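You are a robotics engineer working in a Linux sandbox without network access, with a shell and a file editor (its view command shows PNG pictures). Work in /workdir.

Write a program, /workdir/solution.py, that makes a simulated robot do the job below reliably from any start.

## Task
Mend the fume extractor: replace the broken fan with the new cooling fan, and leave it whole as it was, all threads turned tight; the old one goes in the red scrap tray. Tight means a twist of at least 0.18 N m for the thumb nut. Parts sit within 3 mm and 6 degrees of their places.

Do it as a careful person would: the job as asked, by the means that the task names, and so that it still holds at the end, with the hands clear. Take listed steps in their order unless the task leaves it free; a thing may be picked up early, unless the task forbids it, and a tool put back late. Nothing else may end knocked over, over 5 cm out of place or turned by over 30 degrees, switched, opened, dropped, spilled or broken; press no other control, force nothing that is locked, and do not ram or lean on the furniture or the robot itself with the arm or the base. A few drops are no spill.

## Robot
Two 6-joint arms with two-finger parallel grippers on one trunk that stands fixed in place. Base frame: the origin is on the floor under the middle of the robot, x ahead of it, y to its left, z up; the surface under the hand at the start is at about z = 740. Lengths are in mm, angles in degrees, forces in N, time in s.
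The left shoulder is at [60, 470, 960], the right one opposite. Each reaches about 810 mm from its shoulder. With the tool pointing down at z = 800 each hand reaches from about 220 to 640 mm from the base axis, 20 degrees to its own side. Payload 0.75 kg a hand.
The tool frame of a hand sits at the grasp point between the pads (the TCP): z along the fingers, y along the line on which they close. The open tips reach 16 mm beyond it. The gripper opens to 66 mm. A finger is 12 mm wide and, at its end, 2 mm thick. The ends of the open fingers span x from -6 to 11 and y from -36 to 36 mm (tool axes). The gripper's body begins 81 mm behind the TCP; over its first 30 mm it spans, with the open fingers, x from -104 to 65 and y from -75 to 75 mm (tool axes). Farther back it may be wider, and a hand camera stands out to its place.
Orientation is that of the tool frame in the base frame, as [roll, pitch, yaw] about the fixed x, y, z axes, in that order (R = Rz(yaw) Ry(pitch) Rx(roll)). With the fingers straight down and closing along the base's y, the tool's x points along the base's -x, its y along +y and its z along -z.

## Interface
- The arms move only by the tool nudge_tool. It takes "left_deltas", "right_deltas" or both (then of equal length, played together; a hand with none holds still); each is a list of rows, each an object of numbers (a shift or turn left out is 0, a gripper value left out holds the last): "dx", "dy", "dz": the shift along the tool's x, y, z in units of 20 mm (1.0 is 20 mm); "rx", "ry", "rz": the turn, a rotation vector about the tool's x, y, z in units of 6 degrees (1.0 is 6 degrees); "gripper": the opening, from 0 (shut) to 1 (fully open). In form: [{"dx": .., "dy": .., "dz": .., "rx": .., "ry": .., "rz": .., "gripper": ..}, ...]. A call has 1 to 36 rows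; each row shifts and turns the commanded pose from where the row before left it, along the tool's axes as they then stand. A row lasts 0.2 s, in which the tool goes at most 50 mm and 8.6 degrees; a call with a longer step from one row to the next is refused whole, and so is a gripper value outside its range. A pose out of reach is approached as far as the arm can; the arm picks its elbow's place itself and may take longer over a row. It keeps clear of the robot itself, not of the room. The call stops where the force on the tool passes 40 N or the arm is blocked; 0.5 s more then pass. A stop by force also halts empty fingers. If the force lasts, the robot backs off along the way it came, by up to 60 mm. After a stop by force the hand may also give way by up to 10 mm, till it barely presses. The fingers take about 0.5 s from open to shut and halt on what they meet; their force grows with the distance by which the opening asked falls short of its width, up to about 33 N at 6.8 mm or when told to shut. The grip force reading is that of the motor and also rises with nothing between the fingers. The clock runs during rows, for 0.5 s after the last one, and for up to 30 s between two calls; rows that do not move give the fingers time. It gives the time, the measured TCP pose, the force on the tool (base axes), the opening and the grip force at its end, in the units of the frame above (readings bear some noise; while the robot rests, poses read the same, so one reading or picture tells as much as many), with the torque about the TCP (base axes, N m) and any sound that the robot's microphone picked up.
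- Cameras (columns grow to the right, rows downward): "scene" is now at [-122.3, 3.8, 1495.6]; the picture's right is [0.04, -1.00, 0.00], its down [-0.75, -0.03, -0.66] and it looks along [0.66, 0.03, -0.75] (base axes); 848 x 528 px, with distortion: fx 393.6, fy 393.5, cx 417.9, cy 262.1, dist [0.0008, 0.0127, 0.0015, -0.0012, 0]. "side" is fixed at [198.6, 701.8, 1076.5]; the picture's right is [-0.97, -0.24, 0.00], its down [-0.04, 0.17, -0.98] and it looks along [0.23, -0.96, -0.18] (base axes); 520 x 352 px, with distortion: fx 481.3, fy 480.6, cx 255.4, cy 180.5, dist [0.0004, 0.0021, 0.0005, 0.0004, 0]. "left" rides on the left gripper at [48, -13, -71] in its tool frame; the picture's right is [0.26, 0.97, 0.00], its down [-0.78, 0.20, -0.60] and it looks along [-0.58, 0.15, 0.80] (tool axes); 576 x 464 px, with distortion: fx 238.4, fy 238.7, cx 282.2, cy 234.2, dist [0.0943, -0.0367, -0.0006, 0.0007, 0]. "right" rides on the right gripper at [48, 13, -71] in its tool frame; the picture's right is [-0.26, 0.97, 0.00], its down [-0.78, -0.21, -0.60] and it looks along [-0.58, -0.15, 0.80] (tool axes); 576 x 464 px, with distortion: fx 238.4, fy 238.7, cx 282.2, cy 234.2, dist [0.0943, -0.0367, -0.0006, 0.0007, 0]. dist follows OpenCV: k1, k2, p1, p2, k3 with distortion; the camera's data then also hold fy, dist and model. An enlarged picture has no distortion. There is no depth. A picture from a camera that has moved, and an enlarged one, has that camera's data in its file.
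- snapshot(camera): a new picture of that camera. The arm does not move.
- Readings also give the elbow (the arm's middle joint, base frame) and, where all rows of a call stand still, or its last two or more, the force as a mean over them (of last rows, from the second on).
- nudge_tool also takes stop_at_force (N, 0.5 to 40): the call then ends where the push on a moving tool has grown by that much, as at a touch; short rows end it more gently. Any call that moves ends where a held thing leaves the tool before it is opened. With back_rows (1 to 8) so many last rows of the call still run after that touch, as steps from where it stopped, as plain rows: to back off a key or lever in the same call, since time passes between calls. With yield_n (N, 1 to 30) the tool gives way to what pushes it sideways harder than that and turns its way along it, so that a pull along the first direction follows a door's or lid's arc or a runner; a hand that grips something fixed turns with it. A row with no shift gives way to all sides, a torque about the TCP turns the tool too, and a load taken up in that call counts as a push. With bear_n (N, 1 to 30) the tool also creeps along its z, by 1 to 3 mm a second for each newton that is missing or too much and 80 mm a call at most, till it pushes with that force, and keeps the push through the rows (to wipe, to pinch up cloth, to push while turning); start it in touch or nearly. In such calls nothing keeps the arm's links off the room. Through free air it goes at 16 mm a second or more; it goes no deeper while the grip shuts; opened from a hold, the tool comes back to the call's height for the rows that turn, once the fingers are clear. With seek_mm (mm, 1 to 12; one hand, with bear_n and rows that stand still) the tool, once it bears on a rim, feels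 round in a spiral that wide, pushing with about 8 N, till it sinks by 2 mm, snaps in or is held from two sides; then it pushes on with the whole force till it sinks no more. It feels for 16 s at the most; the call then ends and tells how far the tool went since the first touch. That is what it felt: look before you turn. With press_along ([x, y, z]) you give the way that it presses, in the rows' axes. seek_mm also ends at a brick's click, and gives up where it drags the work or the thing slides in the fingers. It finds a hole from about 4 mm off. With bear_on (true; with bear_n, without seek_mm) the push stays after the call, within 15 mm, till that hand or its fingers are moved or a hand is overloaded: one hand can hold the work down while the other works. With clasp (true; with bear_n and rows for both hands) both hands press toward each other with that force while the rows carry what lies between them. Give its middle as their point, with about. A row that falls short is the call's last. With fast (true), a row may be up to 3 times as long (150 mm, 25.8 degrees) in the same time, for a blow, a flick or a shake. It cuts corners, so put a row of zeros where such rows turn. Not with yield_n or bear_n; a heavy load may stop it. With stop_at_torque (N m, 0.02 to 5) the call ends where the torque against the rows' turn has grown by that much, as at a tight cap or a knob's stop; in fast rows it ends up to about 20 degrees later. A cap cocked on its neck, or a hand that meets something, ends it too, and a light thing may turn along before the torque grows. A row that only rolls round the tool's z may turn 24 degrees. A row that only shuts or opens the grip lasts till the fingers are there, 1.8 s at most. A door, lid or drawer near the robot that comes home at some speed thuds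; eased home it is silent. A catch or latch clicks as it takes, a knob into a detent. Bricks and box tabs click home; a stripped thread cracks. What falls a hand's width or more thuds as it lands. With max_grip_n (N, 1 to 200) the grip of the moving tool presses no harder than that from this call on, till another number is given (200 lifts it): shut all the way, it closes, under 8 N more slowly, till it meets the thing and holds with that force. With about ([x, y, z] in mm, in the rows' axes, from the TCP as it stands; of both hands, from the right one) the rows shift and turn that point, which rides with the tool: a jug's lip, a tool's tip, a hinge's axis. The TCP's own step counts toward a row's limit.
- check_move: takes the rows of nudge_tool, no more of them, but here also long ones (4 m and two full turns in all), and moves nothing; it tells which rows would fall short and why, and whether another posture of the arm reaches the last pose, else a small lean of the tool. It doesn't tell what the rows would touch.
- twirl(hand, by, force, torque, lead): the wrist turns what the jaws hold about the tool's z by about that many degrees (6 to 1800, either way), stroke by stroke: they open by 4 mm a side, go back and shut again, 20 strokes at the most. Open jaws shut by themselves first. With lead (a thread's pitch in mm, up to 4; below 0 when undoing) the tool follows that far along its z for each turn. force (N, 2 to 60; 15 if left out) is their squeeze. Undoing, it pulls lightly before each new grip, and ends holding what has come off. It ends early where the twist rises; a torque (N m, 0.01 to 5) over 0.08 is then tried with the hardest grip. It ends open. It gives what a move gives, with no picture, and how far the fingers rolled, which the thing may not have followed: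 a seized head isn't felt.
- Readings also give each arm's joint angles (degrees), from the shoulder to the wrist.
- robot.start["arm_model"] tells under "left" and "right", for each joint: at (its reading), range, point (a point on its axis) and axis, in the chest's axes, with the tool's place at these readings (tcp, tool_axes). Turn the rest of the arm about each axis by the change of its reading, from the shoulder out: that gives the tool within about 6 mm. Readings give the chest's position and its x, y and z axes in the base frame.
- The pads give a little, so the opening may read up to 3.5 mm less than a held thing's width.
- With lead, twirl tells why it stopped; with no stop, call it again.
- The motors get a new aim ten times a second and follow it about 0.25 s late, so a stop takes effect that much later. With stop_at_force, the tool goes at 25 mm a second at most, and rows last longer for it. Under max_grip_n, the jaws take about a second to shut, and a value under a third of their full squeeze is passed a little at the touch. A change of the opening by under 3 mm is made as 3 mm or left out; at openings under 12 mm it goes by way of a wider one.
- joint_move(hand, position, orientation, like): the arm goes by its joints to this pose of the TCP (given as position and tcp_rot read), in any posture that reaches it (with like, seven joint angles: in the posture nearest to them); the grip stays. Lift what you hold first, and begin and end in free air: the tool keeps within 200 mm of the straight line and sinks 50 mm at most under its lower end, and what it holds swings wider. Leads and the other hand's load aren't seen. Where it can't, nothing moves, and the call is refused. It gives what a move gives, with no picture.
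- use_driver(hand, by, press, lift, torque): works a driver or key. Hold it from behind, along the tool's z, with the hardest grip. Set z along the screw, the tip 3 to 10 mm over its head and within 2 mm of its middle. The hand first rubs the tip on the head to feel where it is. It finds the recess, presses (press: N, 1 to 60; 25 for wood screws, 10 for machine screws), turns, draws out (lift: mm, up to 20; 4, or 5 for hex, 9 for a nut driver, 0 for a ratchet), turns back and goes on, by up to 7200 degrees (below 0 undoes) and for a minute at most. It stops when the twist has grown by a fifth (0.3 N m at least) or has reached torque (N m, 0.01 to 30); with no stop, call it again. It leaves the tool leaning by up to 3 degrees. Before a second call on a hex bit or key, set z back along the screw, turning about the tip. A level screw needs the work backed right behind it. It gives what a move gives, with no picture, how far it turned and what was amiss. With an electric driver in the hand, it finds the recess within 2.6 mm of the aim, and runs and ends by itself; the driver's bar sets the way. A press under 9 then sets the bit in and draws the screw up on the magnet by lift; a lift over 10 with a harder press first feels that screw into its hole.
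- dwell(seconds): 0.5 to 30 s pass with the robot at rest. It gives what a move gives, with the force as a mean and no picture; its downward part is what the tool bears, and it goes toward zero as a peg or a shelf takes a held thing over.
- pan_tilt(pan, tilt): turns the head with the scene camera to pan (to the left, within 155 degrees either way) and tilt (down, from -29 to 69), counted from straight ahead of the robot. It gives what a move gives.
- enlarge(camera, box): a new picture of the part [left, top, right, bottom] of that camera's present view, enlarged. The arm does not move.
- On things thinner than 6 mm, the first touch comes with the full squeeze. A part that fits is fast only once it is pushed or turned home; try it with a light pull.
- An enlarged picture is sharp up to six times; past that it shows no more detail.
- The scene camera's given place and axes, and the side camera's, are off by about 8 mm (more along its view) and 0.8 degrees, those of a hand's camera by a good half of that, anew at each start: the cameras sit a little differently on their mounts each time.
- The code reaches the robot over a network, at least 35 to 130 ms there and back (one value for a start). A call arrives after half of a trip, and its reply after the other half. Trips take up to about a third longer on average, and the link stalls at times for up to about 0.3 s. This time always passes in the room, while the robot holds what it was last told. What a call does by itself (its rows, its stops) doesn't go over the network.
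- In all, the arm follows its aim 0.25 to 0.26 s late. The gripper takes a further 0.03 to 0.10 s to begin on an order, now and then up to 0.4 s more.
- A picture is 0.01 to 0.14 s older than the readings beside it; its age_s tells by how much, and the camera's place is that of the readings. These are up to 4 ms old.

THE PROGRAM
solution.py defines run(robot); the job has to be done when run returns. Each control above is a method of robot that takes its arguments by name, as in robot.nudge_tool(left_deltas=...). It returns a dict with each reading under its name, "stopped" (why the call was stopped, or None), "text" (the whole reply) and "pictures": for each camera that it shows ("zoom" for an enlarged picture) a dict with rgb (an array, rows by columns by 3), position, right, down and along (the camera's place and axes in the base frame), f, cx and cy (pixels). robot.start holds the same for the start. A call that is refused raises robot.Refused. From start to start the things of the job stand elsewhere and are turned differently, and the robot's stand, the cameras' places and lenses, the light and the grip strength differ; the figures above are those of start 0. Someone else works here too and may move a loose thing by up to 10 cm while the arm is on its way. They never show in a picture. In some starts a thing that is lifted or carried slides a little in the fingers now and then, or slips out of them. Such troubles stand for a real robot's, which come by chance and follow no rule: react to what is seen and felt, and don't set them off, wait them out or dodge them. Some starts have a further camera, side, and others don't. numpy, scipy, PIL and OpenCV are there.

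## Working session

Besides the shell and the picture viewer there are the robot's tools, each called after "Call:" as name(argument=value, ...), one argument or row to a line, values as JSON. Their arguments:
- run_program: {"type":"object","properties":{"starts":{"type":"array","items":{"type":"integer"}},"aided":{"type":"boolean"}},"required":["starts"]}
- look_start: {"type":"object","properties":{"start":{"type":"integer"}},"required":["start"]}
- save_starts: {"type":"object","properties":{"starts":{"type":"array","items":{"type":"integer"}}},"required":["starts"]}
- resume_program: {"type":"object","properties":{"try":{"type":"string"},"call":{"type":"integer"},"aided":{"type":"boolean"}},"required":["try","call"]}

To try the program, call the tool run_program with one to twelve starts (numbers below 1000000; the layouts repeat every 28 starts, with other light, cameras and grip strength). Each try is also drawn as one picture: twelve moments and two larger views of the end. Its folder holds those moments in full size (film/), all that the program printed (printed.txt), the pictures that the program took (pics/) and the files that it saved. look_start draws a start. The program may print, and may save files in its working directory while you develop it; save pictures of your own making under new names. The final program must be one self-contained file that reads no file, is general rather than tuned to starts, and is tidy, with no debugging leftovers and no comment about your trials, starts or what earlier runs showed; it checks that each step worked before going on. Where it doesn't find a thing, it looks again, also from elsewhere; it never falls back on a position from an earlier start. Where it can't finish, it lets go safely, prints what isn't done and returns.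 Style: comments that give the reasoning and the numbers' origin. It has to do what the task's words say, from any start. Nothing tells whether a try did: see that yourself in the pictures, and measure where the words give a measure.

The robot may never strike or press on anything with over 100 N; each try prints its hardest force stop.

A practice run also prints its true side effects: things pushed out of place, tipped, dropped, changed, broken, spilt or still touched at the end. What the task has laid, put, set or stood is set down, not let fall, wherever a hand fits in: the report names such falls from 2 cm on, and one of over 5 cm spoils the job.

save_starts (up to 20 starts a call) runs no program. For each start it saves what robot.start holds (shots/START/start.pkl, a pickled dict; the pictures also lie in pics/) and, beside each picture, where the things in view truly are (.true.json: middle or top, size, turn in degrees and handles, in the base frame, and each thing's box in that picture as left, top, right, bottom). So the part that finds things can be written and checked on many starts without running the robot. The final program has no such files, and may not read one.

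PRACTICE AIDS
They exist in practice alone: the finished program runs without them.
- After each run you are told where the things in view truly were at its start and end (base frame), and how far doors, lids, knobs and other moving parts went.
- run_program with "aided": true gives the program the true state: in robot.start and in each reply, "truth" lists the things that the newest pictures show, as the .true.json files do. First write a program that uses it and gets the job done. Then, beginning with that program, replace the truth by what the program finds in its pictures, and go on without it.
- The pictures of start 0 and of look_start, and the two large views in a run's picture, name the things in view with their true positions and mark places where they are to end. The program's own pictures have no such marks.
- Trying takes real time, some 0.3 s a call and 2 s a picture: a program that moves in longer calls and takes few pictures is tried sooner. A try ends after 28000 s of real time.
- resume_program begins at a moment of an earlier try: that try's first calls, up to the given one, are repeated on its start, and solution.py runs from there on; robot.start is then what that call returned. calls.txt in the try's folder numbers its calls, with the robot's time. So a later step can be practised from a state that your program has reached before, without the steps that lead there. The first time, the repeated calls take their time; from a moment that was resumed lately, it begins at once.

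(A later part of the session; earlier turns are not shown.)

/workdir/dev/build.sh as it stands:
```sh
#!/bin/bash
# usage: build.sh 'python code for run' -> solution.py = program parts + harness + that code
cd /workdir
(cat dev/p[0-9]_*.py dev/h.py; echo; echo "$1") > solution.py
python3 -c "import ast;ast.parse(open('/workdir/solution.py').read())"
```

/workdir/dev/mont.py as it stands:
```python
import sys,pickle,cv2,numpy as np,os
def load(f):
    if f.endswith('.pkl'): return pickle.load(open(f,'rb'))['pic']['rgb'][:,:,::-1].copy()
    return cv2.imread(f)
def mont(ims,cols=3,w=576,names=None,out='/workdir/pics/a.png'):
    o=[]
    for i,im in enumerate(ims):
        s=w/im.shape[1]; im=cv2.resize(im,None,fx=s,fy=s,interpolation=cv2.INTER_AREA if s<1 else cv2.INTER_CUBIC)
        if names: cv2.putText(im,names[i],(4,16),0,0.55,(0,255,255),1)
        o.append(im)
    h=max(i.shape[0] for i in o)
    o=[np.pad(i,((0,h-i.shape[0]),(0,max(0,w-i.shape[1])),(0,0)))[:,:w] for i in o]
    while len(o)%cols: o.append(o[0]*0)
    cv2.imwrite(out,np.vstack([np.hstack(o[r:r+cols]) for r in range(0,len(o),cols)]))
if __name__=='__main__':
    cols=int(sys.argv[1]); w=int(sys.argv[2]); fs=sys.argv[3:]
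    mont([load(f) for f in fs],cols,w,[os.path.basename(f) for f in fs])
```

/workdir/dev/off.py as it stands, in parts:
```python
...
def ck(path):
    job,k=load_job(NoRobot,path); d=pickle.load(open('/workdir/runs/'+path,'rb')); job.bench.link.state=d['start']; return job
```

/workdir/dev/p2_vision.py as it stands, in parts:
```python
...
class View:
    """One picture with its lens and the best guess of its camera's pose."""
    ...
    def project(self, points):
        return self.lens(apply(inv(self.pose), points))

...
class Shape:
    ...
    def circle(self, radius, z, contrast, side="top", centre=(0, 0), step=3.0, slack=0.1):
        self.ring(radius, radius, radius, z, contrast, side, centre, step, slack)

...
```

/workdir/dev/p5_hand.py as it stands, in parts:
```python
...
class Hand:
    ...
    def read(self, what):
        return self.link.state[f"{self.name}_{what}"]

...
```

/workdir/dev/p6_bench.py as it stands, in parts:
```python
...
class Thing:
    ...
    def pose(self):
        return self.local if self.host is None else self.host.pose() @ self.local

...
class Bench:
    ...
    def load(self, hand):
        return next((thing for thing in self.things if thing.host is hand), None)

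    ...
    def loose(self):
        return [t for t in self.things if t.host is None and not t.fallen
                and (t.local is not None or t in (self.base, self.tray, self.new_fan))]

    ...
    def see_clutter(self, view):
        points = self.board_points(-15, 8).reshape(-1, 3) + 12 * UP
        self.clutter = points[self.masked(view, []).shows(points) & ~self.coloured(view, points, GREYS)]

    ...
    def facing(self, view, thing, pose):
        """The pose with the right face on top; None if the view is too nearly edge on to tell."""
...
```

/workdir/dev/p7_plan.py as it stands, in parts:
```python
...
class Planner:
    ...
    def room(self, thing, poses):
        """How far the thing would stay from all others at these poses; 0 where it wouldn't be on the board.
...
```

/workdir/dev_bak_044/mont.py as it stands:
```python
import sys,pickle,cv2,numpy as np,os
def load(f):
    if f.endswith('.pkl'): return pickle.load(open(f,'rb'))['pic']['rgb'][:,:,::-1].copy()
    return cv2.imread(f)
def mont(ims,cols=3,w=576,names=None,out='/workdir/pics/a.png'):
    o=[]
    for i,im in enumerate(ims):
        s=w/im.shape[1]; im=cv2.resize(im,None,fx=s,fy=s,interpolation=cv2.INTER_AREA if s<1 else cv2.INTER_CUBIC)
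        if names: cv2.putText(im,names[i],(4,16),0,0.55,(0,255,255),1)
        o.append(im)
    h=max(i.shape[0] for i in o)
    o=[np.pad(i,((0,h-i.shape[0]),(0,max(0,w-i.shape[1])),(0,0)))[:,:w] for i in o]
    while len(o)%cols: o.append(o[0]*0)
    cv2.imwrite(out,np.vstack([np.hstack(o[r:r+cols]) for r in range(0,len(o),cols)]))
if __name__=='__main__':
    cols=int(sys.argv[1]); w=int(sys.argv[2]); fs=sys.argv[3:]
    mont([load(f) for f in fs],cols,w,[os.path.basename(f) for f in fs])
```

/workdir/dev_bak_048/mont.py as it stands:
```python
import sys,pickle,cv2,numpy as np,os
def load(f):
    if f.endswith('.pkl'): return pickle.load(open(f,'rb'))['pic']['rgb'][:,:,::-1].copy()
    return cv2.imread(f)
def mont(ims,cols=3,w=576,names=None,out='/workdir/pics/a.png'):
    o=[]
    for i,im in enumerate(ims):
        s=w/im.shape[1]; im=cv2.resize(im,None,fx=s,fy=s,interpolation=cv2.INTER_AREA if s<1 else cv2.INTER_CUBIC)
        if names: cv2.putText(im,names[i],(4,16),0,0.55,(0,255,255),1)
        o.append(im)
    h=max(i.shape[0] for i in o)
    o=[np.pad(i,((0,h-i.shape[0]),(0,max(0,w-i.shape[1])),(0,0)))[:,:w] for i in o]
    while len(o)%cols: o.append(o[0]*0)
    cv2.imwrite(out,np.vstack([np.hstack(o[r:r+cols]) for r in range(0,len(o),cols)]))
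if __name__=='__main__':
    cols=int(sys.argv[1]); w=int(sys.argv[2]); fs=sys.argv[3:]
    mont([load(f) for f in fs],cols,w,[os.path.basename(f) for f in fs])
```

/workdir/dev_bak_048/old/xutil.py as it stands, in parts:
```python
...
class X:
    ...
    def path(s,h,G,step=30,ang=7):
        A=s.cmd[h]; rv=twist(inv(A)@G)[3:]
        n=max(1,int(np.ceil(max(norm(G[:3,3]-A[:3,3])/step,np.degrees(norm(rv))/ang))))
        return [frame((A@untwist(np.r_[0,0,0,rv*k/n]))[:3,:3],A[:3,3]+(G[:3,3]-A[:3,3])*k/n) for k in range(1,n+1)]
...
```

```bash
cd /workdir/dev; sed -n 1,340p p8_*.py
```

```text
# ----------------------------------------------------------------------------------------------
# The job
# ----------------------------------------------------------------------------------------------

FIRM, GENTLE = 200.0, 15.0  # grip limits in N: none, and enough to spin a free nut
TOUCHING = np.zeros(3)  # the force for a move that may touch but isn't to push
TRIES = 7
FAILURES = (Trouble, ValueError)  # a picture that shows too little can leave a fit without a solution
THREAD = 5.8  # mm above the grille at which a nut's thread begins to bear
STROKE = 300.0  # the wrist rolls 175 degrees either way; a stroke moves a nut by 0.8 mm
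TWIST = 0.29  # N m, read twice; the joint's friction and the noise take up to 0.08 of that, and 0.18 is asked


class Job:
    def __init__(self, robot):
        self.bench = Bench(robot)
        self.plan = Planner(self.bench)
        self.home = None  # where the extractor stood at first
        self.fan_side = None  # the seat of the broken fan

    # -- getting about

    def rise(self, hand):
        """The way straight up to the height for travel, drawing in if the arm would be too stretched there."""
        return [hand.drawn_in(raised(hand.pose()), 7)] if hand.pose()[2, 3] < TRAVEL_Z - 5 else []

    def park(self, hand):
        """Beside the board, out of the other hand's and the scene camera's way."""
        goal = upright((310, 420 * hand.side, 980), -10 * hand.side) @ DOWN
        if norm(hand.miss(goal)) > 40:
            hand.move(*self.rise(hand), goal, step=40 if self.bench.load(hand) is None else 20)

    def travel(self, hand, goal, opening=None):
        """Come down on the goal from above."""
        for other in self.bench.hands:
            if other is not hand:
                self.park(other)
        hand.move(*self.rise(hand), raised(goal), opening=opening, step=35 if self.bench.load(hand) is None else 20)
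        if goal[2, 3] < TRAVEL_Z:
            hand.move(goal, step=15)

    def whole_view(self):
        for hand in self.bench.hands:
            self.park(hand)
        points = self.bench.board_points(50, 20)
        return self.bench.scene_view([points, points + 100 * UP])

    def survey(self, *things):
        """Find the loose things: with the scene camera, and what that doesn't show with the hands' cameras."""
        bench = self.bench
        missing = bench.survey(self.whole_view(), things or bench.loose())
        for hand, x in [(hand, x) for x in (420, 320) for hand in bench.hands[::-1]]:
            if missing:
                self.travel(hand, self.lookout(hand, x, 160, bench.board))
                missing = bench.survey(hand.view(), missing)
        for thing in missing:  # nothing is touched without another look, which then tells more
            thing.missed += 1
            if thing.local is None:
                raise Trouble(f"the {thing.name} was not found")

    def lookout(self, hand, x, y, target):
        """A pose high over the hand's side of the board, the camera looking toward the target."""
        way = target[:2, 3] - (x, y * hand.side)
        return hand.drawn_in(upright((x, y * hand.side, 930), np.degrees(np.arctan2(way[1], way[0]))) @ DOWN, 2 * SLACK)

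    def calibrate(self, hand):
        """Learn how the hand's camera sits, and how far the arm is from its readings."""
        base = self.bench.base
        x, y = base.pose()[:2, 3]
        for nearer, aside in ((0, 140), (90, 130), (140, 40), (40, 190)):
            self.travel(hand, self.lookout(hand, min(x, 430) - nearer, y * hand.side + aside, base.pose()), opening=66)
            try:
                hand.find_fingers()
                return self.bench.look(hand, base, within=45, least=0.7)  # 6 degrees at 250 mm, and 15 mm
            except Trouble as trouble:
                print(f"Looking from elsewhere, since {trouble}.")
        raise Trouble(f"the {hand.name} hand's camera could not be calibrated")

    def get_ready(self):
        bench = self.bench
        for hand in bench.hands:
            hand.rebase()
            self.park(hand)
        bench.level_scene()
        self.survey(bench.base)
        for hand in bench.hands:
            self.calibrate(hand)
        self.survey()
        self.home = bench.base.pose()

    # -- taking and leaving things

    def grasp(self, hand, thing, tool):
        """Bring the tool to this pose on the thing, looking on the way down, and take hold."""
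        bench, root = self.bench, thing.root()
        grip = inv(thing.pose()) @ tool
        clear = thing.top() - tool[2, 3] + TIP + 9  # the tips are then 9 mm above it
        up = unit(UP - tool[:3, 1] * tool[2, 1])  # along the pads, also where the thing lies aslant
        self.travel(hand, shift(*(clear + 35) * up) @ tool, self.plan.opening(thing))
        bench.look(hand, root)
        hand.place(shift(*clear * up) @ thing.pose() @ grip, within=2, height=3, tries=2)
        view = bench.look(hand, root)
        if root is not thing:
            bench.measure(view, thing, [1.5, 1.5, 3, 2, 2, 2 if thing.period else 0])
        hand.place(shift(*clear * up) @ thing.pose() @ grip, within=1.2, height=4, tries=2)
        hand.move(thing.pose() @ grip, step=6, force=TOUCHING)
        if abs(hand.miss(thing.pose() @ grip)[2]) > 2:
            hand.move(thing.pose() @ grip, force=TOUCHING)
        if hand.miss(thing.pose() @ grip)[2] > 4.5:
            raise Trouble(f"the fingers did not get down beside the {thing.name}")
        hand.play([hand.rest(), 0], max_grip_n=FIRM)
        if not self.holds(hand, thing):
            raise Trouble(f"the fingers did not close on the {thing.name}")
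        thing.put(hand, inv(hand.pose()) @ thing.pose())
        root.doubt = np.maximum(root.doubt, [1, 1, 0, 0, 0, 1])

    def holds(self, hand, thing):
        """The pads give a little, so the gap may read 3.5 mm less than the thing's width."""
        width = 2 * (self.bench.stack if thing is self.bench.base else thing).half[1]
        return width - 4 < hand.gap() < width + 2.5

    def lift(self, hand, height):
        """Straight up and slowly, to clear pegs and studs."""
        hand.move(shift(z=height) @ hand.pose(), step=4, force=UP * 0.5)

    def sinks_to(self, hand, goal):
        hand.move(goal, step=3, force=TOUCHING)
        return hand.miss(goal)[2] < 6

    def release(self, hand, thing, host=None):
        """Open and go up till the fingers are clear."""
        bench = self.bench
        pose = thing.pose()
        hand.play([hand.rest(), self.plan.opening(thing)])
        if host is None:
            bench.lay(thing, pose, 2)
        else:
            thing.put(host, inv(host.pose()) @ pose)
            thing.fallen = False
            host.doubt = np.maximum(host.doubt, [1, 1, 0, 0, 0, 1])
        hand.move(shift(z=thing.top() + TIP + 12 - hand.pose()[2, 3]) @ hand.pose(), step=7, force=TOUCHING)

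    def pick(self, thing, stop, lean=36):
        """Take the thing so that it can be left at the stop with no more lean, if need be by way of free spots.

        Gives the hand and the pose that was chosen at the stop."""
        grips = self.plan.grips(thing, lean)
        for _ in range(4):
            choice = self.plan.fetch(thing, grips, stop)
            if choice is not None:
                return self.take(thing, *choice)
            self.set_down(*self.take(thing, *self.plan.relay(thing, grips, stop)))
        raise Trouble(f"the {thing.name} gets no nearer to its place")

    def take(self, thing, hand, grip, poses):
        on_studs = thing.fallen or thing.period == 180 and thing.host is self.bench.base  # or may be
        self.grasp(hand, thing, poses[0] @ grip)
        self.lift(hand, 68 if on_studs else 16)
        self.bench.look(hand)
        return hand, poses[1]

    def put_aside(self, hand, looking=True):
        """Set the hand's load down on the nearest free spot, if need be the way that it lay before."""
        thing = self.bench.load(hand)
        for stop in (self.plan.aside(thing), self.plan.free_spots(thing, thing.pose()[:3, 3])):
            choice = self.plan.choose(thing, [inv(thing.local)], stop, hands=[hand])
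            if choice is not None:
                return self.set_down(hand, choice[2][0], stop.host, looking)
        raise Trouble(f"there is no room for the {thing.name}")

    def move_aside(self, thing, lean=36):
        stop = self.plan.aside(thing)
        # A layer hides the pile from the camera, and a thing that is being turned over tumbles once it is let go.
        self.set_down(*self.pick(thing, stop, lean), stop.host, looking=stop.host is None and not thing.fallen)

    def set_down(self, hand, pose, host=None, looking=True):
        """Leave the hand's load at this pose on the board, in the tray or on a pile."""
        bench, thing = self.bench, self.bench.load(hand)
        local = pose if host is None else inv(host.pose()) @ pose

        def at(height):
            return shift(z=height) @ (local if host is None else host.pose() @ local) @ inv(thing.local)
        self.travel(hand, at(25 if looking and host is None else 55))
        if looking:
            bench.look(hand, host)
            hand.move(at(8), step=8)
        for height in [-3] if looking else range(46, -4, -7):  # by feel, in steps that can't press hard
            if not self.sinks_to(hand, at(height)):
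                break
        self.release(hand, thing, host)
        if looking:
            view = bench.look(hand, thing.root())
            if host is not None:
                bench.measure(view, thing, [5, 5, 3, 3, 3, 5], reach=10)

    def land(self, hand, seat, top, observe):
        """Lower the load onto pins whose tips are `top` mm over its seat, till it is well on them.

        Their tips guide it from about 1.5 mm off. Where it stays up, the soft arm presses with 6 N at most,
        and the next try aims a little aside, since the cameras may be out by as much."""
        base, thing = self.bench.base, self.bench.load(hand)
        ends = np.outer(SIDES, [0.8 * thing.half[0] * bool(thing.period), 0, 0])

        def tips():
            return base.pose() @ shift(*aside, top) @ seat

        def offsets():
            return apply(inv(tips()) @ thing.pose(), ends) - ends

        def is_on():
            observe()
            return offsets()[:, 2].max() < -2
        for aside in ((0, 0), (0, 0), (0, 1), (0, -1), (1, 0), (-1, 0)):
            hand.place(shift(z=5) @ tips() @ inv(thing.local), step=4, within=2, height=2.5, tries=2)
            for _ in range(5):
                observe()
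                if np.linalg.norm(offsets()[:, :2], axis=1).max() < 0.8:
                    break
                hand.trim(thing.pose(), tips())
            for _ in range(int((offsets()[:, 2].mean() + 10) / 1.5)):
                if offsets()[:, 2].mean() > -3.5:
                    hand.trim(thing.pose(), tips(), sink=1.5)
            if is_on():
                return
            if thing.period != 180:  # the cover would swing in the fingers once one end had found its stud
                hand.seek()
                if is_on():
                    return
            hand.move(shift(z=7 - offsets()[:, 2].min()) @ hand.pose(), step=3, force=TOUCHING)
        raise Trouble(f"the {thing.name} does not go on its pins")

    # -- sliding the extractor

    def slide(self, goal):
        """At 10 N it is too heavy to carry, so it is slid, with 6 N of its weight taken off its rubber feet."""
        bench, base = self.bench, self.bench.base
        choice = self.plan.slide_plan(goal)
        if choice is None:
            raise Trouble("the extractor can't be slid to its place")
        hand, grip = choice
        self.grasp(hand, base, base.pose() @ grip)
        pull = 3.0
        for _ in range(6):
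            start = levelled(base.pose(), BOARD_Z)
            if near(start, goal, 8, 6):
                break
            way = goal[:3, 3] - start[:3, 3]
            count = int(max(norm(way) / 5, angle_of(inv(start) @ goal) / 2.5)) + 1
            hand.move(*(between(start, goal, k / count) @ inv(base.local) for k in range(1, count + 1)),
                      force=min(pull, norm(way) / 1.5) * unit(way) + 6 * UP)
            # The soft arm stops 2.5 mm short for each newton that is missing.
            pull = np.clip(pull + (goal - base.pose())[:3, 3] @ unit(way) / 2.5, 0, 14)
        self.release(hand, base)
        bench.lay(base, base.pose(), 6)
        bench.look(hand, base, within=30)

    def make_room(self):
        """Bring the extractor within reach, and the new fan out of its way first if it has to be."""
        bench, fan = self.bench, self.bench.new_fan
        for _ in range(5):
            goal = self.plan.working_pose()
            if goal is None:
                self.set_down(*self.pick(fan, self.plan.free_spots(fan, (bench.tray.pose()[:3, 3] + fan.pose()[:3, 3]) / 2)))
            elif near(bench.base.pose(), goal, 10, 8):
                return
            else:
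                self.slide(goal)
        raise Trouble("the extractor could not be brought within reach")

    def slide_home(self):
        for _ in range(4):
            self.survey(self.bench.base)
            if near(self.bench.base.pose(), self.home, 22, 12):  # 50 mm and 30 degrees would be out of place
                return
            self.slide(self.home)
        raise Trouble("the extractor did not slide back")

    # -- the nuts

    def nut_hand(self, side):
        tool = self.bench.base.pose() @ nut_seat(side) @ NUT_GRIP
        return max(self.bench.hands, key=lambda hand: hand.slack(tool))

    def stroke_start(self, hand, nut, angle):
        """The tool on the nut, rolled back by half of the coming stroke."""
        tool = levelled(nut.pose(), nut.pose()[2, 3]) @ NUT_GRIP
        return upright(nut.pose()[:3, 3], hand.bearing(tool) + angle / 2) @ NUT_GRIP

    def nut_lift(self, hand, side, turned=True):
        """Look how many mm the nut stands above the grille.

        The camera tells the way to the nut far better than its distance. So the line of sight is cut
        with the nut's known height before it is turned, which tells where its stud is, and later with that stud."""
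        bench, base, nut = self.bench, self.bench.base, self.bench.nuts[side]
        base.doubt = np.maximum(base.doubt, [1, 1, 0, 0, 0, 1.5])  # a stroke may have shifted it
        view, before, seat = bench.look(hand, base), nut.local[:3, 3], nut_seat(side)[:3, 3]
        bench.measure(view, nut, [1.5, 1.5, 3, 0.5, 0.5, 0])
        eye = (inv(base.pose()) @ view.pose)[:3, 3] - NUT_H * UP
        ray = (nut.local[:3, 3] - eye) / (nut.local[2, 3] - eye[2])  # per mm of height
        height = eye[2] + (before - eye)[:2] @ ray[:2] / (ray[:2] @ ray[:2]) if turned else before[2]
        lift = np.clip(height - seat[2], 0, THREAD)
        nut.local = shift(*(eye + ray * (seat[2] + lift - eye[2])))
        if norm((nut.local[:3, 3] - seat)[:2]) > 5:
            bench.drop(nut)
            raise Trouble("the nut is not seen on its stud")
        return lift

    def reach_nut(self, hand, side, angle):
        nut = self.bench.nuts[side]
        self.travel(hand, shift(z=45) @ self.stroke_start(hand, nut, angle), self.plan.opening(nut))
        self.bench.look(hand, self.bench.base)
        hand.place(shift(z=18) @ self.stroke_start(hand, nut, angle), within=2, height=3, tries=2)
        return self.nut_lift(hand, side, turned=False)

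    def comes_off(self, hand, side):
        """Pull at the gripped nut, too lightly to lift the extractor; let go of it if it doesn't follow."""
        bench, nut, seated = self.bench, self.bench.nuts[side], hand.pose()
        on_stud = nut.local
        nut.put(hand, NUT_GRIP)
        try:
            hand.move(shift(z=8) @ seated, step=3, force=TOUCHING)
            bench.look(hand, bench.base)
            if (inv(bench.base.pose() @ nut_seat(side)) @ nut.pose())[2, 3] > 10:
                return True
        except Trouble as trouble:
            print(f"Taking hold of the nut anew, since {trouble}.")
        nut.put(bench.base, on_stud)
        hand.move(seated, step=3, force=TOUCHING)
        hand.play([hand.rest(), self.plan.opening(nut)])
        return False

    def unscrew(self, side):
        bench, nut, hand = self.bench, self.bench.nuts[side], self.nut_hand(side)
        if nut.host is not bench.base:
            return
        lift, spare = self.reach_nut(hand, side, -STROKE), 4
        for _ in range(20):
            hand.place(self.stroke_start(hand, nut, -STROKE), tries=2)
```

```bash
cd /workdir/dev; sed -n 341,680p p8_*.py
```

```text
            aim = hand.rest()
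            # A free nut rises no farther. Four strokes after it seemed nearly free it surely is.
            spare -= lift > THREAD - 1.6
            if spare > 0:
                hand.play([aim, 0, hand.rolled(aim, -STROKE), self.plan.opening(nut), aim], max_grip_n=FIRM if lift < 0.5 else GENTLE)
                lift = self.nut_lift(hand, side)
                continue
            hand.play([aim, 0, hand.rolled(aim, -STROKE)], max_grip_n=GENTLE)
            if self.comes_off(hand, side):
                self.lift(hand, 10)
                return self.put_aside(hand)
            lift, spare = self.reach_nut(hand, side, -STROKE), 3
        raise Trouble("the nut does not come undone")

    def start_nut(self, side):
        """Set a loose nut on its stud."""
        bench, nut, base = self.bench, self.bench.nuts[side], self.bench.base
        hand, pose = self.pick(nut, Stop(nut.turns(base.pose() @ nut_seat(side)), base), lean=0)
        seat = inv(base.pose()) @ pose
        self.travel(hand, pose @ shift(z=70) @ inv(nut.local))
        bench.look(hand, base)  # from up here the camera sees the extractor's outline, not just the slots
        hand.move(base.pose() @ seat @ shift(z=26) @ inv(nut.local), step=12)
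        bench.look(hand, base)
        self.land(hand, seat, STUD_TOP - DECK_Z - STACK_H, lambda: bench.look(hand, base))
        hand.move(base.pose() @ seat @ shift(z=THREAD - 3) @ inv(nut.local), step=2.5, force=TOUCHING)
        self.release(hand, nut, base)
        nut.local = nut_seat(side, THREAD)

    def screw_on(self, side):
        nut, quick = self.bench.nuts[side], 0
        if nut.host is not self.bench.base:
            self.start_nut(side)
            quick = 5  # of the 7 strokes that it takes; a quick one on a seated nut would drag the extractor round
        hand = self.nut_hand(side)
        self.reach_nut(hand, side, STROKE)
        for stroke in range(quick + 12):
            if stroke < quick:
                quick, tight = 0 if self.spin_on(hand, nut) else quick, False
            else:
                tight = self.tighten(hand, nut)
            lift = self.nut_lift(hand, side)
            if tight and lift < 3.5:  # the camera is good to about 2 mm in height
                nut.local = nut_seat(side)
                return hand.move(shift(z=30) @ hand.pose(), step=10)
        raise Trouble("the nut does not come tight")

    def spin_on(self, hand, nut):
        """One quick, light stroke; tells whether the nut got hard to turn before its end."""
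        hand.place(self.stroke_start(hand, nut, STROKE), tries=2)
        aim = hand.rest()
        pressed = aim + hand.pushing(aim, -3 * UP)
        snug = hand.play([aim, 0, pressed, hand.rolled(pressed, STROKE)], max_grip_n=GENTLE, stop_at_torque=0.15)
        back = hand.rest()
        hand.play([back, self.plan.opening(nut), np.r_[back[:5], aim[5]]])
        return snug

    def tighten(self, hand, nut):
        """One stroke with the full grip, in steps that shrink as the twist grows; tells whether the nut is tight.

        Once it is snug the twist grows by up to 0.027 N m a degree, and at 0.45 N m the whole extractor would turn."""
        hand.place(self.stroke_start(hand, nut, STROKE) @ shift(-1), tries=2)  # nearer the middle of the pads
        first = hand.rest()
        hand.play([first, 0], max_grip_n=FIRM)
        start, turned, twists = hand.pose(), 0.0, [0.0, 0.0]
        while turned < STROKE - 10 and min(twists[-2:]) < TWIST and self.holds(hand, nut) and norm(hand.miss(start)[:2]) < 6:
            step = np.clip((0.4 - max(twists[-3:])) / 0.027, 2.0, 13.0)
            hand.play([hand.rolled(hand.aim, step)] * 2)
            turned += step
            twists.append(hand.read("torque")[2])
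        tight = min(twists[-2:]) >= TWIST and self.holds(hand, nut)
        back = hand.rest()
        hand.play([back, self.plan.opening(nut), np.r_[back[:5], first[5]]])
        return tight

    # -- the cover and the fans

    def open_cover(self):
        for piece in self.bench.cover():
            if piece.host is self.bench.base:
                self.move_aside(piece)

    def find_broken(self):
        bench, base = self.bench, self.bench.base
        for hand in bench.hands:
            self.park(hand)
        view = bench.scene_view(apply(base.pose(), [(120 * x, 70 * y, z) for x, y in SQUARE for z in (0, 100)]))
        broken = [side for side in SIDES if not bench.is_white(view, base.pose() @ fan_seat(side))]
        if len(broken) != 1:
            raise Trouble("it is not plain which fan is broken")
        self.fan_side = broken[0]
        bench.old_fan.put(base, fan_seat(self.fan_side))
        bench.kept_fan.put(base, fan_seat(-self.fan_side))

    def scrap_fan(self):
        bench = self.bench
        if bench.old_fan.host is not bench.tray:
            poses = [bench.tray.pose() @ shift(z=TRAY_FLOOR) @ turn("z", a) for a in range(0, 360, 15)]
            self.set_down(*self.pick(bench.old_fan, Stop(poses, bench.tray)), bench.tray)

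    def fit_fan(self):
        bench, base, fan = self.bench, self.bench.base, self.bench.new_fan
        hand, pose = self.pick(fan, Stop(fan.turns(base.pose() @ fan_seat(self.fan_side)), base), lean=23)
        seat = inv(base.pose()) @ pose
        # The fans stand only 1 mm apart, so it passes its neighbour's top 3 mm farther out.
        for height in (70, 30, 14):
            goal = base.pose() @ shift(3 * self.fan_side, 0, height) @ seat @ inv(fan.local)
            if height == 70:
                self.travel(hand, goal)
            else:
                hand.move(goal, step=8)
            bench.look(hand, base)
        self.land(hand, seat, 6, lambda: bench.look(hand, base))  # the pegs are 6 mm high
        hand.move(base.pose() @ seat @ shift(z=-3) @ inv(fan.local), step=2.5, force=TOUCHING)
        self.release(hand, fan, base)
        bench.measure(bench.look(hand, base, without=fan), fan, [3, 3, 4, 4, 4, 4])
        off = inv(seat) @ fan.local
        if norm(off[:3, 3]) > 2 or angle_of(off) > 4:
            raise Trouble("the new fan does not sit on its pegs")
        fan.local = seat

    def watch_cover(self, piece):
        """The cover hides the base from its own hand's camera, so two other cameras compare them.

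        Neither tells distance well, but they look from different sides."""
        bench, base = self.bench, self.bench.base
        hand, guess = piece.host, piece.pose()
        points = [apply(t.pose(), [(x * t.half[0], y * t.half[1], z) for x, y in SQUARE for z in (0, 50)]) for t in (base, piece)]
        information, pull = [], []
        for view, tilt in ((bench.scene_view(points), 0.15), (bench.other(hand).close_view(points), 3)):
            hiders = view.hiders + [(make_jaws(hand.gap()).joined(GRIPPER), inv(view.pose) @ hand.pose())]
            fit = sight(bench.masked(view, hiders, base), base.shape(True), base.shape(), base.pose(), 20, [10, 10, 10, tilt, tilt, 3])
            if fit.share > GOOD_FIT:
                view.pose = base.pose() @ inv(fit.pose) @ view.pose
                fit = sight(bench.masked(view, hiders, piece), piece.shape(True), piece.shape(), guess, 8, [4, 4, 4, 3, 3, 3])
            if fit.share > GOOD_FIT:
                information.append(fit.information)
                pull.append(fit.information @ twist(inv(guess) @ fit.pose))
        if not information:
            raise Trouble(f"the {piece.name} can't be made out from the side")
        stiffness = np.diag(1 / np.r_[5, 5, 2, np.radians([3, 3, 3])] ** 2)
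        piece.local = piece.local @ untwist(np.linalg.solve(sum(information) + stiffness, sum(pull)))

    def put_on_studs(self, piece):
        bench, base, top = self.bench, self.bench.base, STUD_TOP - piece.seat[2, 3]
        hand, pose = self.pick(piece, Stop([base.pose() @ piece.seat], base), lean=23)
        self.travel(hand, pose @ shift(z=top + 17) @ inv(piece.local))
        watcher, (x, y) = bench.other(hand), pose[:2, 3]
        post = self.lookout(watcher, x - 30, y * watcher.side + 270, pose) @ shift(z=20) @ turn("y", 18)
        watcher.move(watcher.drawn_in(post, SLACK), step=40)
        for _ in range(3):
            self.watch_cover(piece)
            self.land(hand, piece.seat, top, lambda: self.watch_cover(piece))
            # From here the studs guide it, and a correction would only jam it. Their play lets the
            # shroud's rim catch on the fans, so it first goes just past their tops.
            seated = shift(z=pose[2, 3] - piece.pose()[2, 3]) @ hand.pose()
            if all(self.sinks_to(hand, shift(z=height) @ seated) for height in (FAN_H - 10, -2)):
                self.release(hand, piece, base)
                piece.local = piece.seat
                return
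            self.lift(hand, top + 9 - hand.miss(seated)[2])
        raise Trouble(f"the {piece.name} does not go down on the studs")

    def close_cover(self):
        for piece in self.bench.cover()[::-1]:
            if piece.host is not self.bench.base:
                self.put_on_studs(piece)
        self.bench.cover()

    # -- what has fallen

    def likely_places(self, thing):
        yield thing.middle()
        yield from self.bench.patches(self.bench.unlike(self.whole_view(), thing), thing)[:3]

    def find_fallen(self, thing):
        """Look closely and from several sides: where it fell, then where the scene camera shows its colour."""
        for place in self.likely_places(thing):
            hand = max(self.bench.hands, key=lambda hand: hand.slack(shift(*place) @ DOWN))
            for yaw in (0, -65, 65):
                post = upright((max(place[0], 320), place[1], 960), hand.bearing(shift(*place)) + yaw * hand.side) @ shift(-40) @ DOWN
                try:
                    self.travel(hand, hand.drawn_in(post, SLACK), opening=66)
                except Trouble as trouble:
                    print(f"Looking from elsewhere, since {trouble}.")
                    continue
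                if self.bench.spot(hand, thing, place):
                    return
        raise Trouble(f"the fallen {thing.name} was not found")

    def settle(self, thing):
        """A fallen thing can stay as it is if it lies face up: free on the board, or at its place on the studs."""
        bench, base, pose = self.bench, self.bench.base, thing.pose()
        if thing.tip or tilt_of(pose) > 10:
            return
        off = (inv(base.pose()) @ pose)[:3, 3]
        for side, nut in bench.nuts.items():
            lift = off - nut_seat(side)[:3, 3]
            if nut is thing and norm(lift[:2]) < 7 and lift[2] < 10:
                nut.put(base, nut_seat(side, np.clip(lift[2], 0, THREAD)))
                nut.fallen = False
        if thing in bench.layers and norm(off - thing.seat[:3, 3]) < 4:
            for layer in bench.layers[bench.layers.index(thing):]:  # nothing else could hold it at that height
                layer.put(base, layer.seat)
                layer.fallen = False
        elif abs(pose[2, 3] - BOARD_Z) < 7 and self.plan.room(thing, pose[None])[0] > 5:
            thing.fallen = False
            bench.lay(thing, pose, 3)

    def drag(self, thing):
        """Draw a thing that can't be gripped as it lies a little way with the shut fingertips."""
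        hand, tool, way = self.plan.drag_plan(thing)
        touch = inv(thing.pose()) @ tool
        self.travel(hand, shift(z=thing.top() - tool[2, 3] + 55) @ tool, opening=66)
        self.bench.look(hand, thing)
        tool = thing.pose() @ touch
        hand.move(shift(z=12) @ tool, opening=0, step=8)
        self.sinks_to(hand, tool)
        sink = (tool[2, 3] - TIP - BOARD_Z - thing.height) * (20 < tilt_of(thing.pose()) < 78)
        hand.move(shift(*way - sink * UP) @ tool, step=3, force=4 * unit(way) - 5 * UP)
        hand.move(raised(hand.pose()), step=10, force=TOUCHING)
        thing.local = shift(*way) @ thing.local

    def retrieve(self, thing):
        bench = self.bench
        thing.sought += 1
        for _ in range(8):
            if thing.fallen:
                self.find_fallen(thing)
                bench.see_clutter(self.whole_view())
                self.settle(thing)
            if not thing.fallen:
                return
            if self.plan.choose(thing, self.plan.grips(thing, max(LEANS)), Stop([thing.pose()])) is None:
                self.drag(thing)
            else:
                self.move_aside(thing, max(LEANS))
        raise Trouble(f"the {thing.name} does not come to lie face up")

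    # -- the whole

    def stand_back(self):
        """Leave what is gripped but not carried, note what has slipped out, and take the hands out of the way."""
        bench = self.bench
        for hand in bench.hands:
            thing = bench.load(hand)
            if thing is bench.base:
                self.release(hand, thing)
            elif thing is not None and self.holds(hand, thing):
                self.lift(hand, max(TRAVEL_Z - hand.pose()[2, 3], 0))
            elif thing is not None:
                print(f"The {thing.name} has slipped out of the hand.")
                bench.drop(thing)
            if bench.load(hand) is None and hand.gap() < 36:
                hand.play([hand.rest(), 38])
        for hand in sorted(bench.hands, key=lambda hand: -hand.pose()[2, 3]):
            self.park(hand)

    def empty_hands(self):
        bench = self.bench
        for hand in bench.hands:
            if bench.load(hand) is not None:
                with contextlib.suppress(Trouble):  # then it counts as missed
                    bench.look(hand)
                bench.see_clutter(self.whole_view())
                self.put_aside(hand, looking=False)
                self.park(hand)

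    def recover(self):
        """See where things are now, and get all that is loose to lie face up on the board."""
        bench = self.bench
        self.empty_hands()
        for thing in (*bench.loose(), *bench.nuts.values()):
            if thing.missed > 1 and thing.local is not None and thing not in (bench.base, bench.tray):
                bench.drop(thing)
        if not bench.fallen():  # or it might cover what is looked for
            self.survey()
        for thing in bench.fallen():
            self.retrieve(thing)
        bench.clutter = bench.clutter[:0]

    def check_work(self):
        """With the hands clear, see that the parts are still where they were put."""
        bench = self.bench
        self.survey()
        for part in (bench.old_fan, bench.stack, *bench.nuts.values()):
            bench.measure(bench.scene_view(apply(part.host.pose(), part.host.shape().tops)), part, [3, 3, 3, 3, 3, 3])

    def attempt(self, step):
        """Do a step; after trouble, stand back, see where things are now and try it again."""
        for tried in range(TRIES):
            try:
                if tried:
                    self.stand_back()
                if tried and self.home is not None:
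                    self.recover()
                return step()
            except FAILURES as trouble:
                print(f"Try {tried + 1} failed, since {trouble}.")
        raise Trouble(f"{TRIES} tries failed")

    def give_up(self):
        for step in (self.stand_back, self.empty_hands):
            try:
                step()
            except FAILURES as trouble:
                print(f"The hands may not be clear, since {trouble}.")

    def steps(self):
        return [("find the things", self.get_ready),
                ("bring the extractor within reach", self.make_room),
                ("take off the first nut", lambda: self.unscrew(-1)),
                ("take off the second nut", lambda: self.unscrew(1)),
                ("lift off the cover", self.open_cover),
                ("find the broken fan", self.find_broken),
                ("put the broken fan in the scrap tray", self.scrap_fan),
                ("fit the new fan", self.fit_fan),
                ("put the cover back", self.close_cover),
                ("screw on the first nut", lambda: self.screw_on(1)),
                ("screw on the second nut", lambda: self.screw_on(-1)),
                ("slide the extractor back", self.slide_home),
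                ("check the work", self.check_work)]


def run(robot):
    job = Job(robot)
    steps = job.steps()
    for done, (_, step) in enumerate(steps):
        try:
            job.attempt(step)
        except Trouble:
            job.give_up()
            print("Not done: " + "; ".join(name for name, _ in steps[done:]) + ".")
            return
    print("The extractor is mended and the broken fan lies in the scrap tray.")
```

```bash
cd /workdir/dev; ./build.sh 'def run(robot): run_steps(robot)'; cat off.py; cat t28.py; cat t29.py; python3 -m pyflakes ../solution.py 2>&1 | head -20; cat f.sh
```

```text
# offline: load a checkpoint without a robot
import glob,os
os.chdir('/tmp')
exec(''.join(open(f).read() for f in sorted(glob.glob('/workdir/dev/p[0-9]_*.py')))+open('/workdir/dev/h.py').read())
class NoRobot: start=None
def ck(path):
    job,k=load_job(NoRobot,path); d=pickle.load(open('/workdir/runs/'+path,'rb')); job.bench.link.state=d['start']; return job
# collects nut recognitions with their truth
import re,glob,pickle,os
import numpy as np
out=[]
for run in sorted(glob.glob('/workdir/runs/04[5-9]_start*')+glob.glob('/workdir/runs/05*_start*')):
    if not os.path.exists(run+'/log.txt'): continue
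    nuts=[]
    for l in open(run+'/log.txt'):
        if '    T ' in l:
            new=[(np.array(eval(m[0])),float(m[1])) for m in re.findall(r'nut(\[[^\]]*\])/[-\d.]+/([\d.]+)',l)]
            nuts=new+nuts
        m=re.match(r'\[(\d+) .*RECO thumb nut \[([^\]]*)\] (False|\[[^\]]*\])',l)
        if m:
            pt=np.array(m[2].split(),float); got=None if m[3]=='False' else np.array(m[3][1:-1].split(),float)
            ref=pt if got is None else got[:3]
            near=[n for n in nuts[:4] if np.linalg.norm(n[0][:2]-ref[:2])<30]
            f=run+'/r%04d.pkl'%int(m[1])
            if os.path.exists(f): out.append((f,near[0] if near else None,got))
pickle.dump(out,open('nutset.pk','wb'))
print(len(out),sum(o[1] is not None for o in out),sum(o[2] is not None for o in out))
bad=[o for o in out if o[2] is not None and o[1] is not None and abs(o[2][4]-o[1][1])>30]
print(len(bad),[ (o[0][14:],o[1][1],o[2][4]) for o in bad][:8])
print('found but no truth',[(o[0][14:],o[2].round().tolist()) for o in out if o[2] is not None and o[1] is None])
from lib import *
S=pickle.load(open('nutset.pk','rb'))
rows=[]
for f,t,got in S:
    if got is None: continue
    v,d=lv(f); pose=d['pose']
    slant=unit(v.pose[:3,3]-apply(pose,7*UP))@pose[:3,2]
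    z=NUT_H if slant>0 else 0
    a=np.radians(np.arange(0,360,15))[:,None]; r=np.arange(4.8,10.1,0.25)
    P=apply(pose,np.stack([r*np.cos(a),r*np.sin(a),np.full((len(a),len(r)),z)],-1))
    tone=v.tones(P)@LIGHT
    dip=np.minimum(np.maximum.accumulate(tone,1),np.maximum.accumulate(tone[:,::-1],1)[:,::-1])-tone
    dip=dip.max(1)
    up=unit(v.pose[:3,3]-apply(pose,7*UP))[2]
    rows.append((t[1],got[4],slant,np.median(dip),np.quantile(dip,0.75),v.f[0]/norm(v.pose[:3,3]-pose[:3,3]),f[14:]))
for tt in (0,180):
    R=[r for r in rows if abs(r[0]-tt)<30]
    print(tt,len(R)); 
    R.sort(key=lambda r:r[3] if tt else -r[3])
    for r in R[:6]: print('  ',np.round(r[:6],2),r[6])
    print('  min |slant|',sorted(abs(r[2]).round(2) for r in R)[:8])
R=[r for r in rows if 30<=r[0]<=150]
print(len(R),np.array([r[:4] for r in R]).round(2))
python3.13: No module named pyflakes
#!/bin/bash
# f.sh run from to [keep-regex of T things]
grep -v "fit \|err \|^ \|^Trace\|^$\|\]   [lr] " /workdir/runs/$1/log.txt | awk -F'[][ ]' -v a=$2 -v b=$3 '/^\[/{p=($2>=a && $2<=b)} p' | grep -v "lift \|release\|stand_back\|survey\|Traceback\|retrieve\|set_down\|grasp\|^During" | python3 -c "
import sys,re
keep='${4:-nut}'
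for l in sys.stdin:
    l=re.sub(' +',' ',l.rstrip().replace('array','').replace('<run_path>.',''))
    if ' T ' in l:
        h,t=l.split(' T '); t=[w for w in t.split() if re.match(keep,w)]
        if not t: continue
        l=h+' T '+' '.join(t)
    l=re.sub(r'(\d)\.\d*',r'\1',l) if 'choose' in l else l
    if 'RECO' in l: l=re.sub(r'\[\(.*?\)(.*)',lambda m:m.group(0).split(')')[0]+')',l)
    print(l[:170])
"
```

```bash
cd /workdir/dev; cat lib.py; cat > t32.py <<'E'
exec(open('/workdir/dev/off.py').read())
import sys; sys.path.insert(0,'/workdir/dev')
from lib import lv as _lv
import lib
job=ck('048_start0/ck1.pk'); b=job.bench
S=pickle.load(open('/workdir/dev/nutset.pk','rb'))
nut=b.nuts[1]; nut.fallen=True
bad=0;n=0
for f,t,got in S:
    if got is None or t is None: continue
    d=pickle.load(open(f,'rb')); v=View(d['pic'])
    p=b.facing(v,nut,d['pose']); n+=1
    tip=None if p is None else np.degrees(np.arccos(np.clip(p[2,2],-1,1)))
    if tip is None or abs(tip-t[1])>30: bad+=1; print(f[14:],t[1],got[4],tip)
print(n,bad)
E
python3 t32.py
```

```text
import glob,pickle,sys,json
from scipy.spatial import ConvexHull
for f in sorted(glob.glob('/workdir/dev/p[0-9]_*.py')): exec(compile(open(f).read(),f,'exec'))
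np.set_printoptions(precision=2, suppress=True, linewidth=200)
sys.path.insert(0,'/workdir/dev')
from mont import mont
def ld(f): return pickle.load(open(glob.glob(f)[0],'rb'))
def draw(view, items, zoom=1, crop=True):
    im=cv2.resize(view.rgb[:,:,::-1],None,fx=zoom,fy=zoom,interpolation=cv2.INTER_CUBIC).copy()
    allp=[]
    for shape,pose in items:
        pts,pix,nrm,con,sl=visible_edges(view,shape,inv(view.pose)@pose)
        if len(pts)==0: continue
        off,st=edge_candidates(view,pix,nrm,con,3)
        ok=np.any((st>0)&(np.abs(off)<3*np.hypot(.35,sl*view.f[0]/np.median(pts[:,2]))[:,None]),1)
        for p,o in zip(pix,ok):
            q=((p+.5)*zoom-.5)
            cv2.circle(im,tuple(np.round(q*16).astype(int)),20,(0,255,0) if o else (255,0,255),-1,cv2.LINE_AA,4)
        allp.append(pix*zoom)
    if crop and allp:
        p=np.vstack(allp); a=np.maximum(p.min(0)-30,0).astype(int); b=(p.max(0)+30).astype(int)
        im=im[a[1]:b[1],a[0]:b[0]]
    return im
def rectify(view, pose, z, hx, hy, s=6):
    x,y=np.meshgrid(np.arange(-hx*s,hx*s+1)/s,-np.arange(-hy*s,hy*s+1)/s)
    P=apply(pose,np.stack([x,y,np.full(x.shape,z)],-1))
    im=cv2.remap(view.rgb,view.project(P).astype(np.float32),None,cv2.INTER_CUBIC)[:,:,::-1].copy()
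    for k in range(-(hx//10)*10,hx+1,10):
        cv2.line(im,((k+hx)*s,0),((k+hx)*s,8),(0,255,255),1); cv2.putText(im,str(k),((k+hx)*s-8,20),0,.35,(0,255,255),1)
    for k in range(-(hy//10)*10,hy+1,10):
        cv2.line(im,(0,(hy-k)*s),(8,(hy-k)*s),(0,255,255),1); cv2.putText(im,str(k),(10,(hy-k)*s+4),0,.35,(0,255,255),1)
    return im
def tcp(r,h): return shift(*r[h+'_position'])@turn('xyz',r[h+'_tcp_rot'])
def tw(T): v=twist(T); v[3:]=np.degrees(v[3:]); return v
def lv(f):
    d=ld(f); v=View(d['pic'])
    for blocks,p in d.get('hiders',[]):
        s=Shape(); s.blocks=blocks; v.hiders.append((s,p))
    return v,d
def last(): return sorted(glob.glob('/workdir/runs/*'))[-1]
90 0
```

```bash
cd /workdir/dev; cat pic.py; ls /workdir/runs | tail -30 | tr '\n' ' '; ls /workdir/runs/048_start0 | head -40 | tr '\n' ' '; ls /workdir/runs/048_start0/pics | head -20 | tr '\n' ' '; head -20 /workdir/runs/048_start0/calls.txt | cut -c1-150; du -sh /workdir/runs; df -h /workdir | tail -1
```

```text
# pic.py cols width run:call ...  -> montage of the pictures taken at these calls
import sys,glob,re
from mont import *
ims=[];names=[]
for a in sys.argv[3:]:
    run,call=a.split(':'); k=0; found=None
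    for l in open('/workdir/runs/%s/calls.txt'%run):
        w=l.split()
        if len(w)>3 and w[3] in('snapshot','enlarge'):
            k+=1
            if int(w[0])>=int(call): found=k; break
    f=[x for x in sorted(glob.glob('/workdir/runs/%s/pics/*.png'%run),key=lambda x:int(x.split('/')[-1].split('_')[0])) if '/000_' not in x][found-1]
    ims.append(load(f)); names.append(a+' '+f.split('/')[-1])
mont(ims,int(sys.argv[1]),int(sys.argv[2]),names)
041_start70 042_start31 043_start31 044_start31 045_start19 046_start19 047_start0 047_start1 047_start10 047_start11 047_start2 047_start3 047_start4 047_start5 047_start6 047_start7 047_start8 047_start9 048_start0 048_start1 048_start10 048_start11 048_start2 048_start3 048_start4 048_start5 048_start6 048_start7 048_start8 048_start9 calls.txt ck1.pk ck2.pk ck3.pk ck4.pk ck5.pk ck6.pk ck7.pk ck8.pk film film.png log.txt pics printed.txt r0139.pkl r0179.pkl r0198.pkl r0240.pkl r0241.pkl r0242.pkl r0263.pkl r0313.pkl r0333.pkl r0354.pkl r0359.pkl r0364.pkl r0369.pkl r0374.pkl r0379.pkl solution.py v0177_2.pkl v0217_5.pkl v0238_6.pkl v0331_12.pkl v0352_14.pkl v0357_16.pkl v0362_18.pkl v0367_20.pkl v0372_22.pkl v0377_24.pkl 000_left.json 000_left.png 000_right.json 000_right.png 000_scene.json 000_scene.png 000_side.json 000_side.png 007_scene.json 007_scene.png 008_zoom.json 008_zoom.png 009_zoom.json 009_zoom.png 011_zoom.json 011_zoom.png 012_left.json 012_left.png 016_zoom.json 016_zoom.png 1 0.8 s joint_move
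2 4.0 s nudge_tool
3 4.8 s joint_move
4 7.5 s nudge_tool
5 8.6 s pan_tilt
6 8.7 s snapshot
7 9.0 s enlarge
8 9.2 s enlarge
9 12.1 s nudge_tool
10 12.1 s enlarge
11 12.3 s snapshot
12 14.9 s nudge_tool
13 18.8 s nudge_tool
14 18.8 s enlarge
15 19.0 s snapshot
16 22.8 s nudge_tool
17 22.8 s enlarge
18 24.9 s dwell
19 30.7 s nudge_tool
20 30.7 s snapshot
14G	/workdir/runs
/dev/vda        252G   16G   67G  19% /
```

```bash
cd /workdir/dev; cat > t33.py <<'E'
exec(open('/workdir/dev/off.py').read())
import sys; sys.path.insert(0,'/workdir/dev')
from mont import mont
from PIL import Image
ims=[];names=[]
for run in ['048_start%d'%k for k in range(12)]:
    job=ck(run+'/ck1.pk'); b=job.bench
    calls=pickle.load(open('/workdir/runs/%s/ck1.pk'%run,'rb'))['calls']
    k=0;found=None
    for l in open('/workdir/runs/%s/calls.txt'%run):
        w=l.split()
        if len(w)>3 and w[3] in('snapshot','enlarge'):
            k+=1
            if int(w[0])<=calls and w[3]=='enlarge': found=k
    f=[x for x in sorted(glob.glob('/workdir/runs/%s/pics/*.png'%run),key=lambda x:int(x.split('/')[-1].split('_')[0])) if '/000_' not in x][found-1]
    j=json.load(open(f[:-3]+'json')); j['rgb']=np.array(Image.open(f).convert('RGB'))
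    v=View(j); v.pose=b.overview.pose
    b.see_clutter(v)
    rooms=[(t.name[:5],round(float(job.plan.room(t,t.pose()[None])[0]))) for t in b.loose()]
    print(run,f.split('/')[-1],len(b.clutter),rooms)
    im=v.rgb[:,:,::-1].copy()
    for p in v.project(b.clutter) if len(b.clutter) else []: cv2.circle(im,tuple(int(x) for x in p),2,(0,255,0),-1)
    ims.append(im); names.append(run)
mont(ims[:6],2,700,names[:6])
E
python3 t33.py
```

```text
048_start0 020_zoom.png 140 [('extra', 2), ('scrap', -32), ('new f', 2)]
048_start1 020_zoom.png 160 [('extra', 2), ('scrap', -32), ('new f', 0)]
048_start2 020_zoom.png 117 [('extra', 2), ('scrap', 0), ('new f', 0)]
048_start3 020_zoom.png 158 [('extra', 3), ('scrap', 0), ('new f', 3)]
048_start4 022_zoom.png 164 [('extra', 2), ('scrap', -32), ('new f', 2)]
048_start5 020_zoom.png 153 [('extra', 3), ('scrap', -32), ('new f', 3)]
048_start6 020_zoom.png 158 [('extra', 2), ('scrap', -32), ('new f', 0)]
048_start7 020_zoom.png 164 [('extra', 2), ('scrap', -32), ('new f', 2)]
048_start8 020_zoom.png 146 [('extra', 6), ('scrap', -32), ('new f', 4)]
048_start9 020_zoom.png 139 [('extra', 2), ('scrap', -32), ('new f', 2)]
048_start10 020_zoom.png 123 [('extra', 2), ('scrap', 0), ('new f', 0)]
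048_start11 020_zoom.png 126 [('extra', 2), ('scrap', 0), ('new f', 3)]
```

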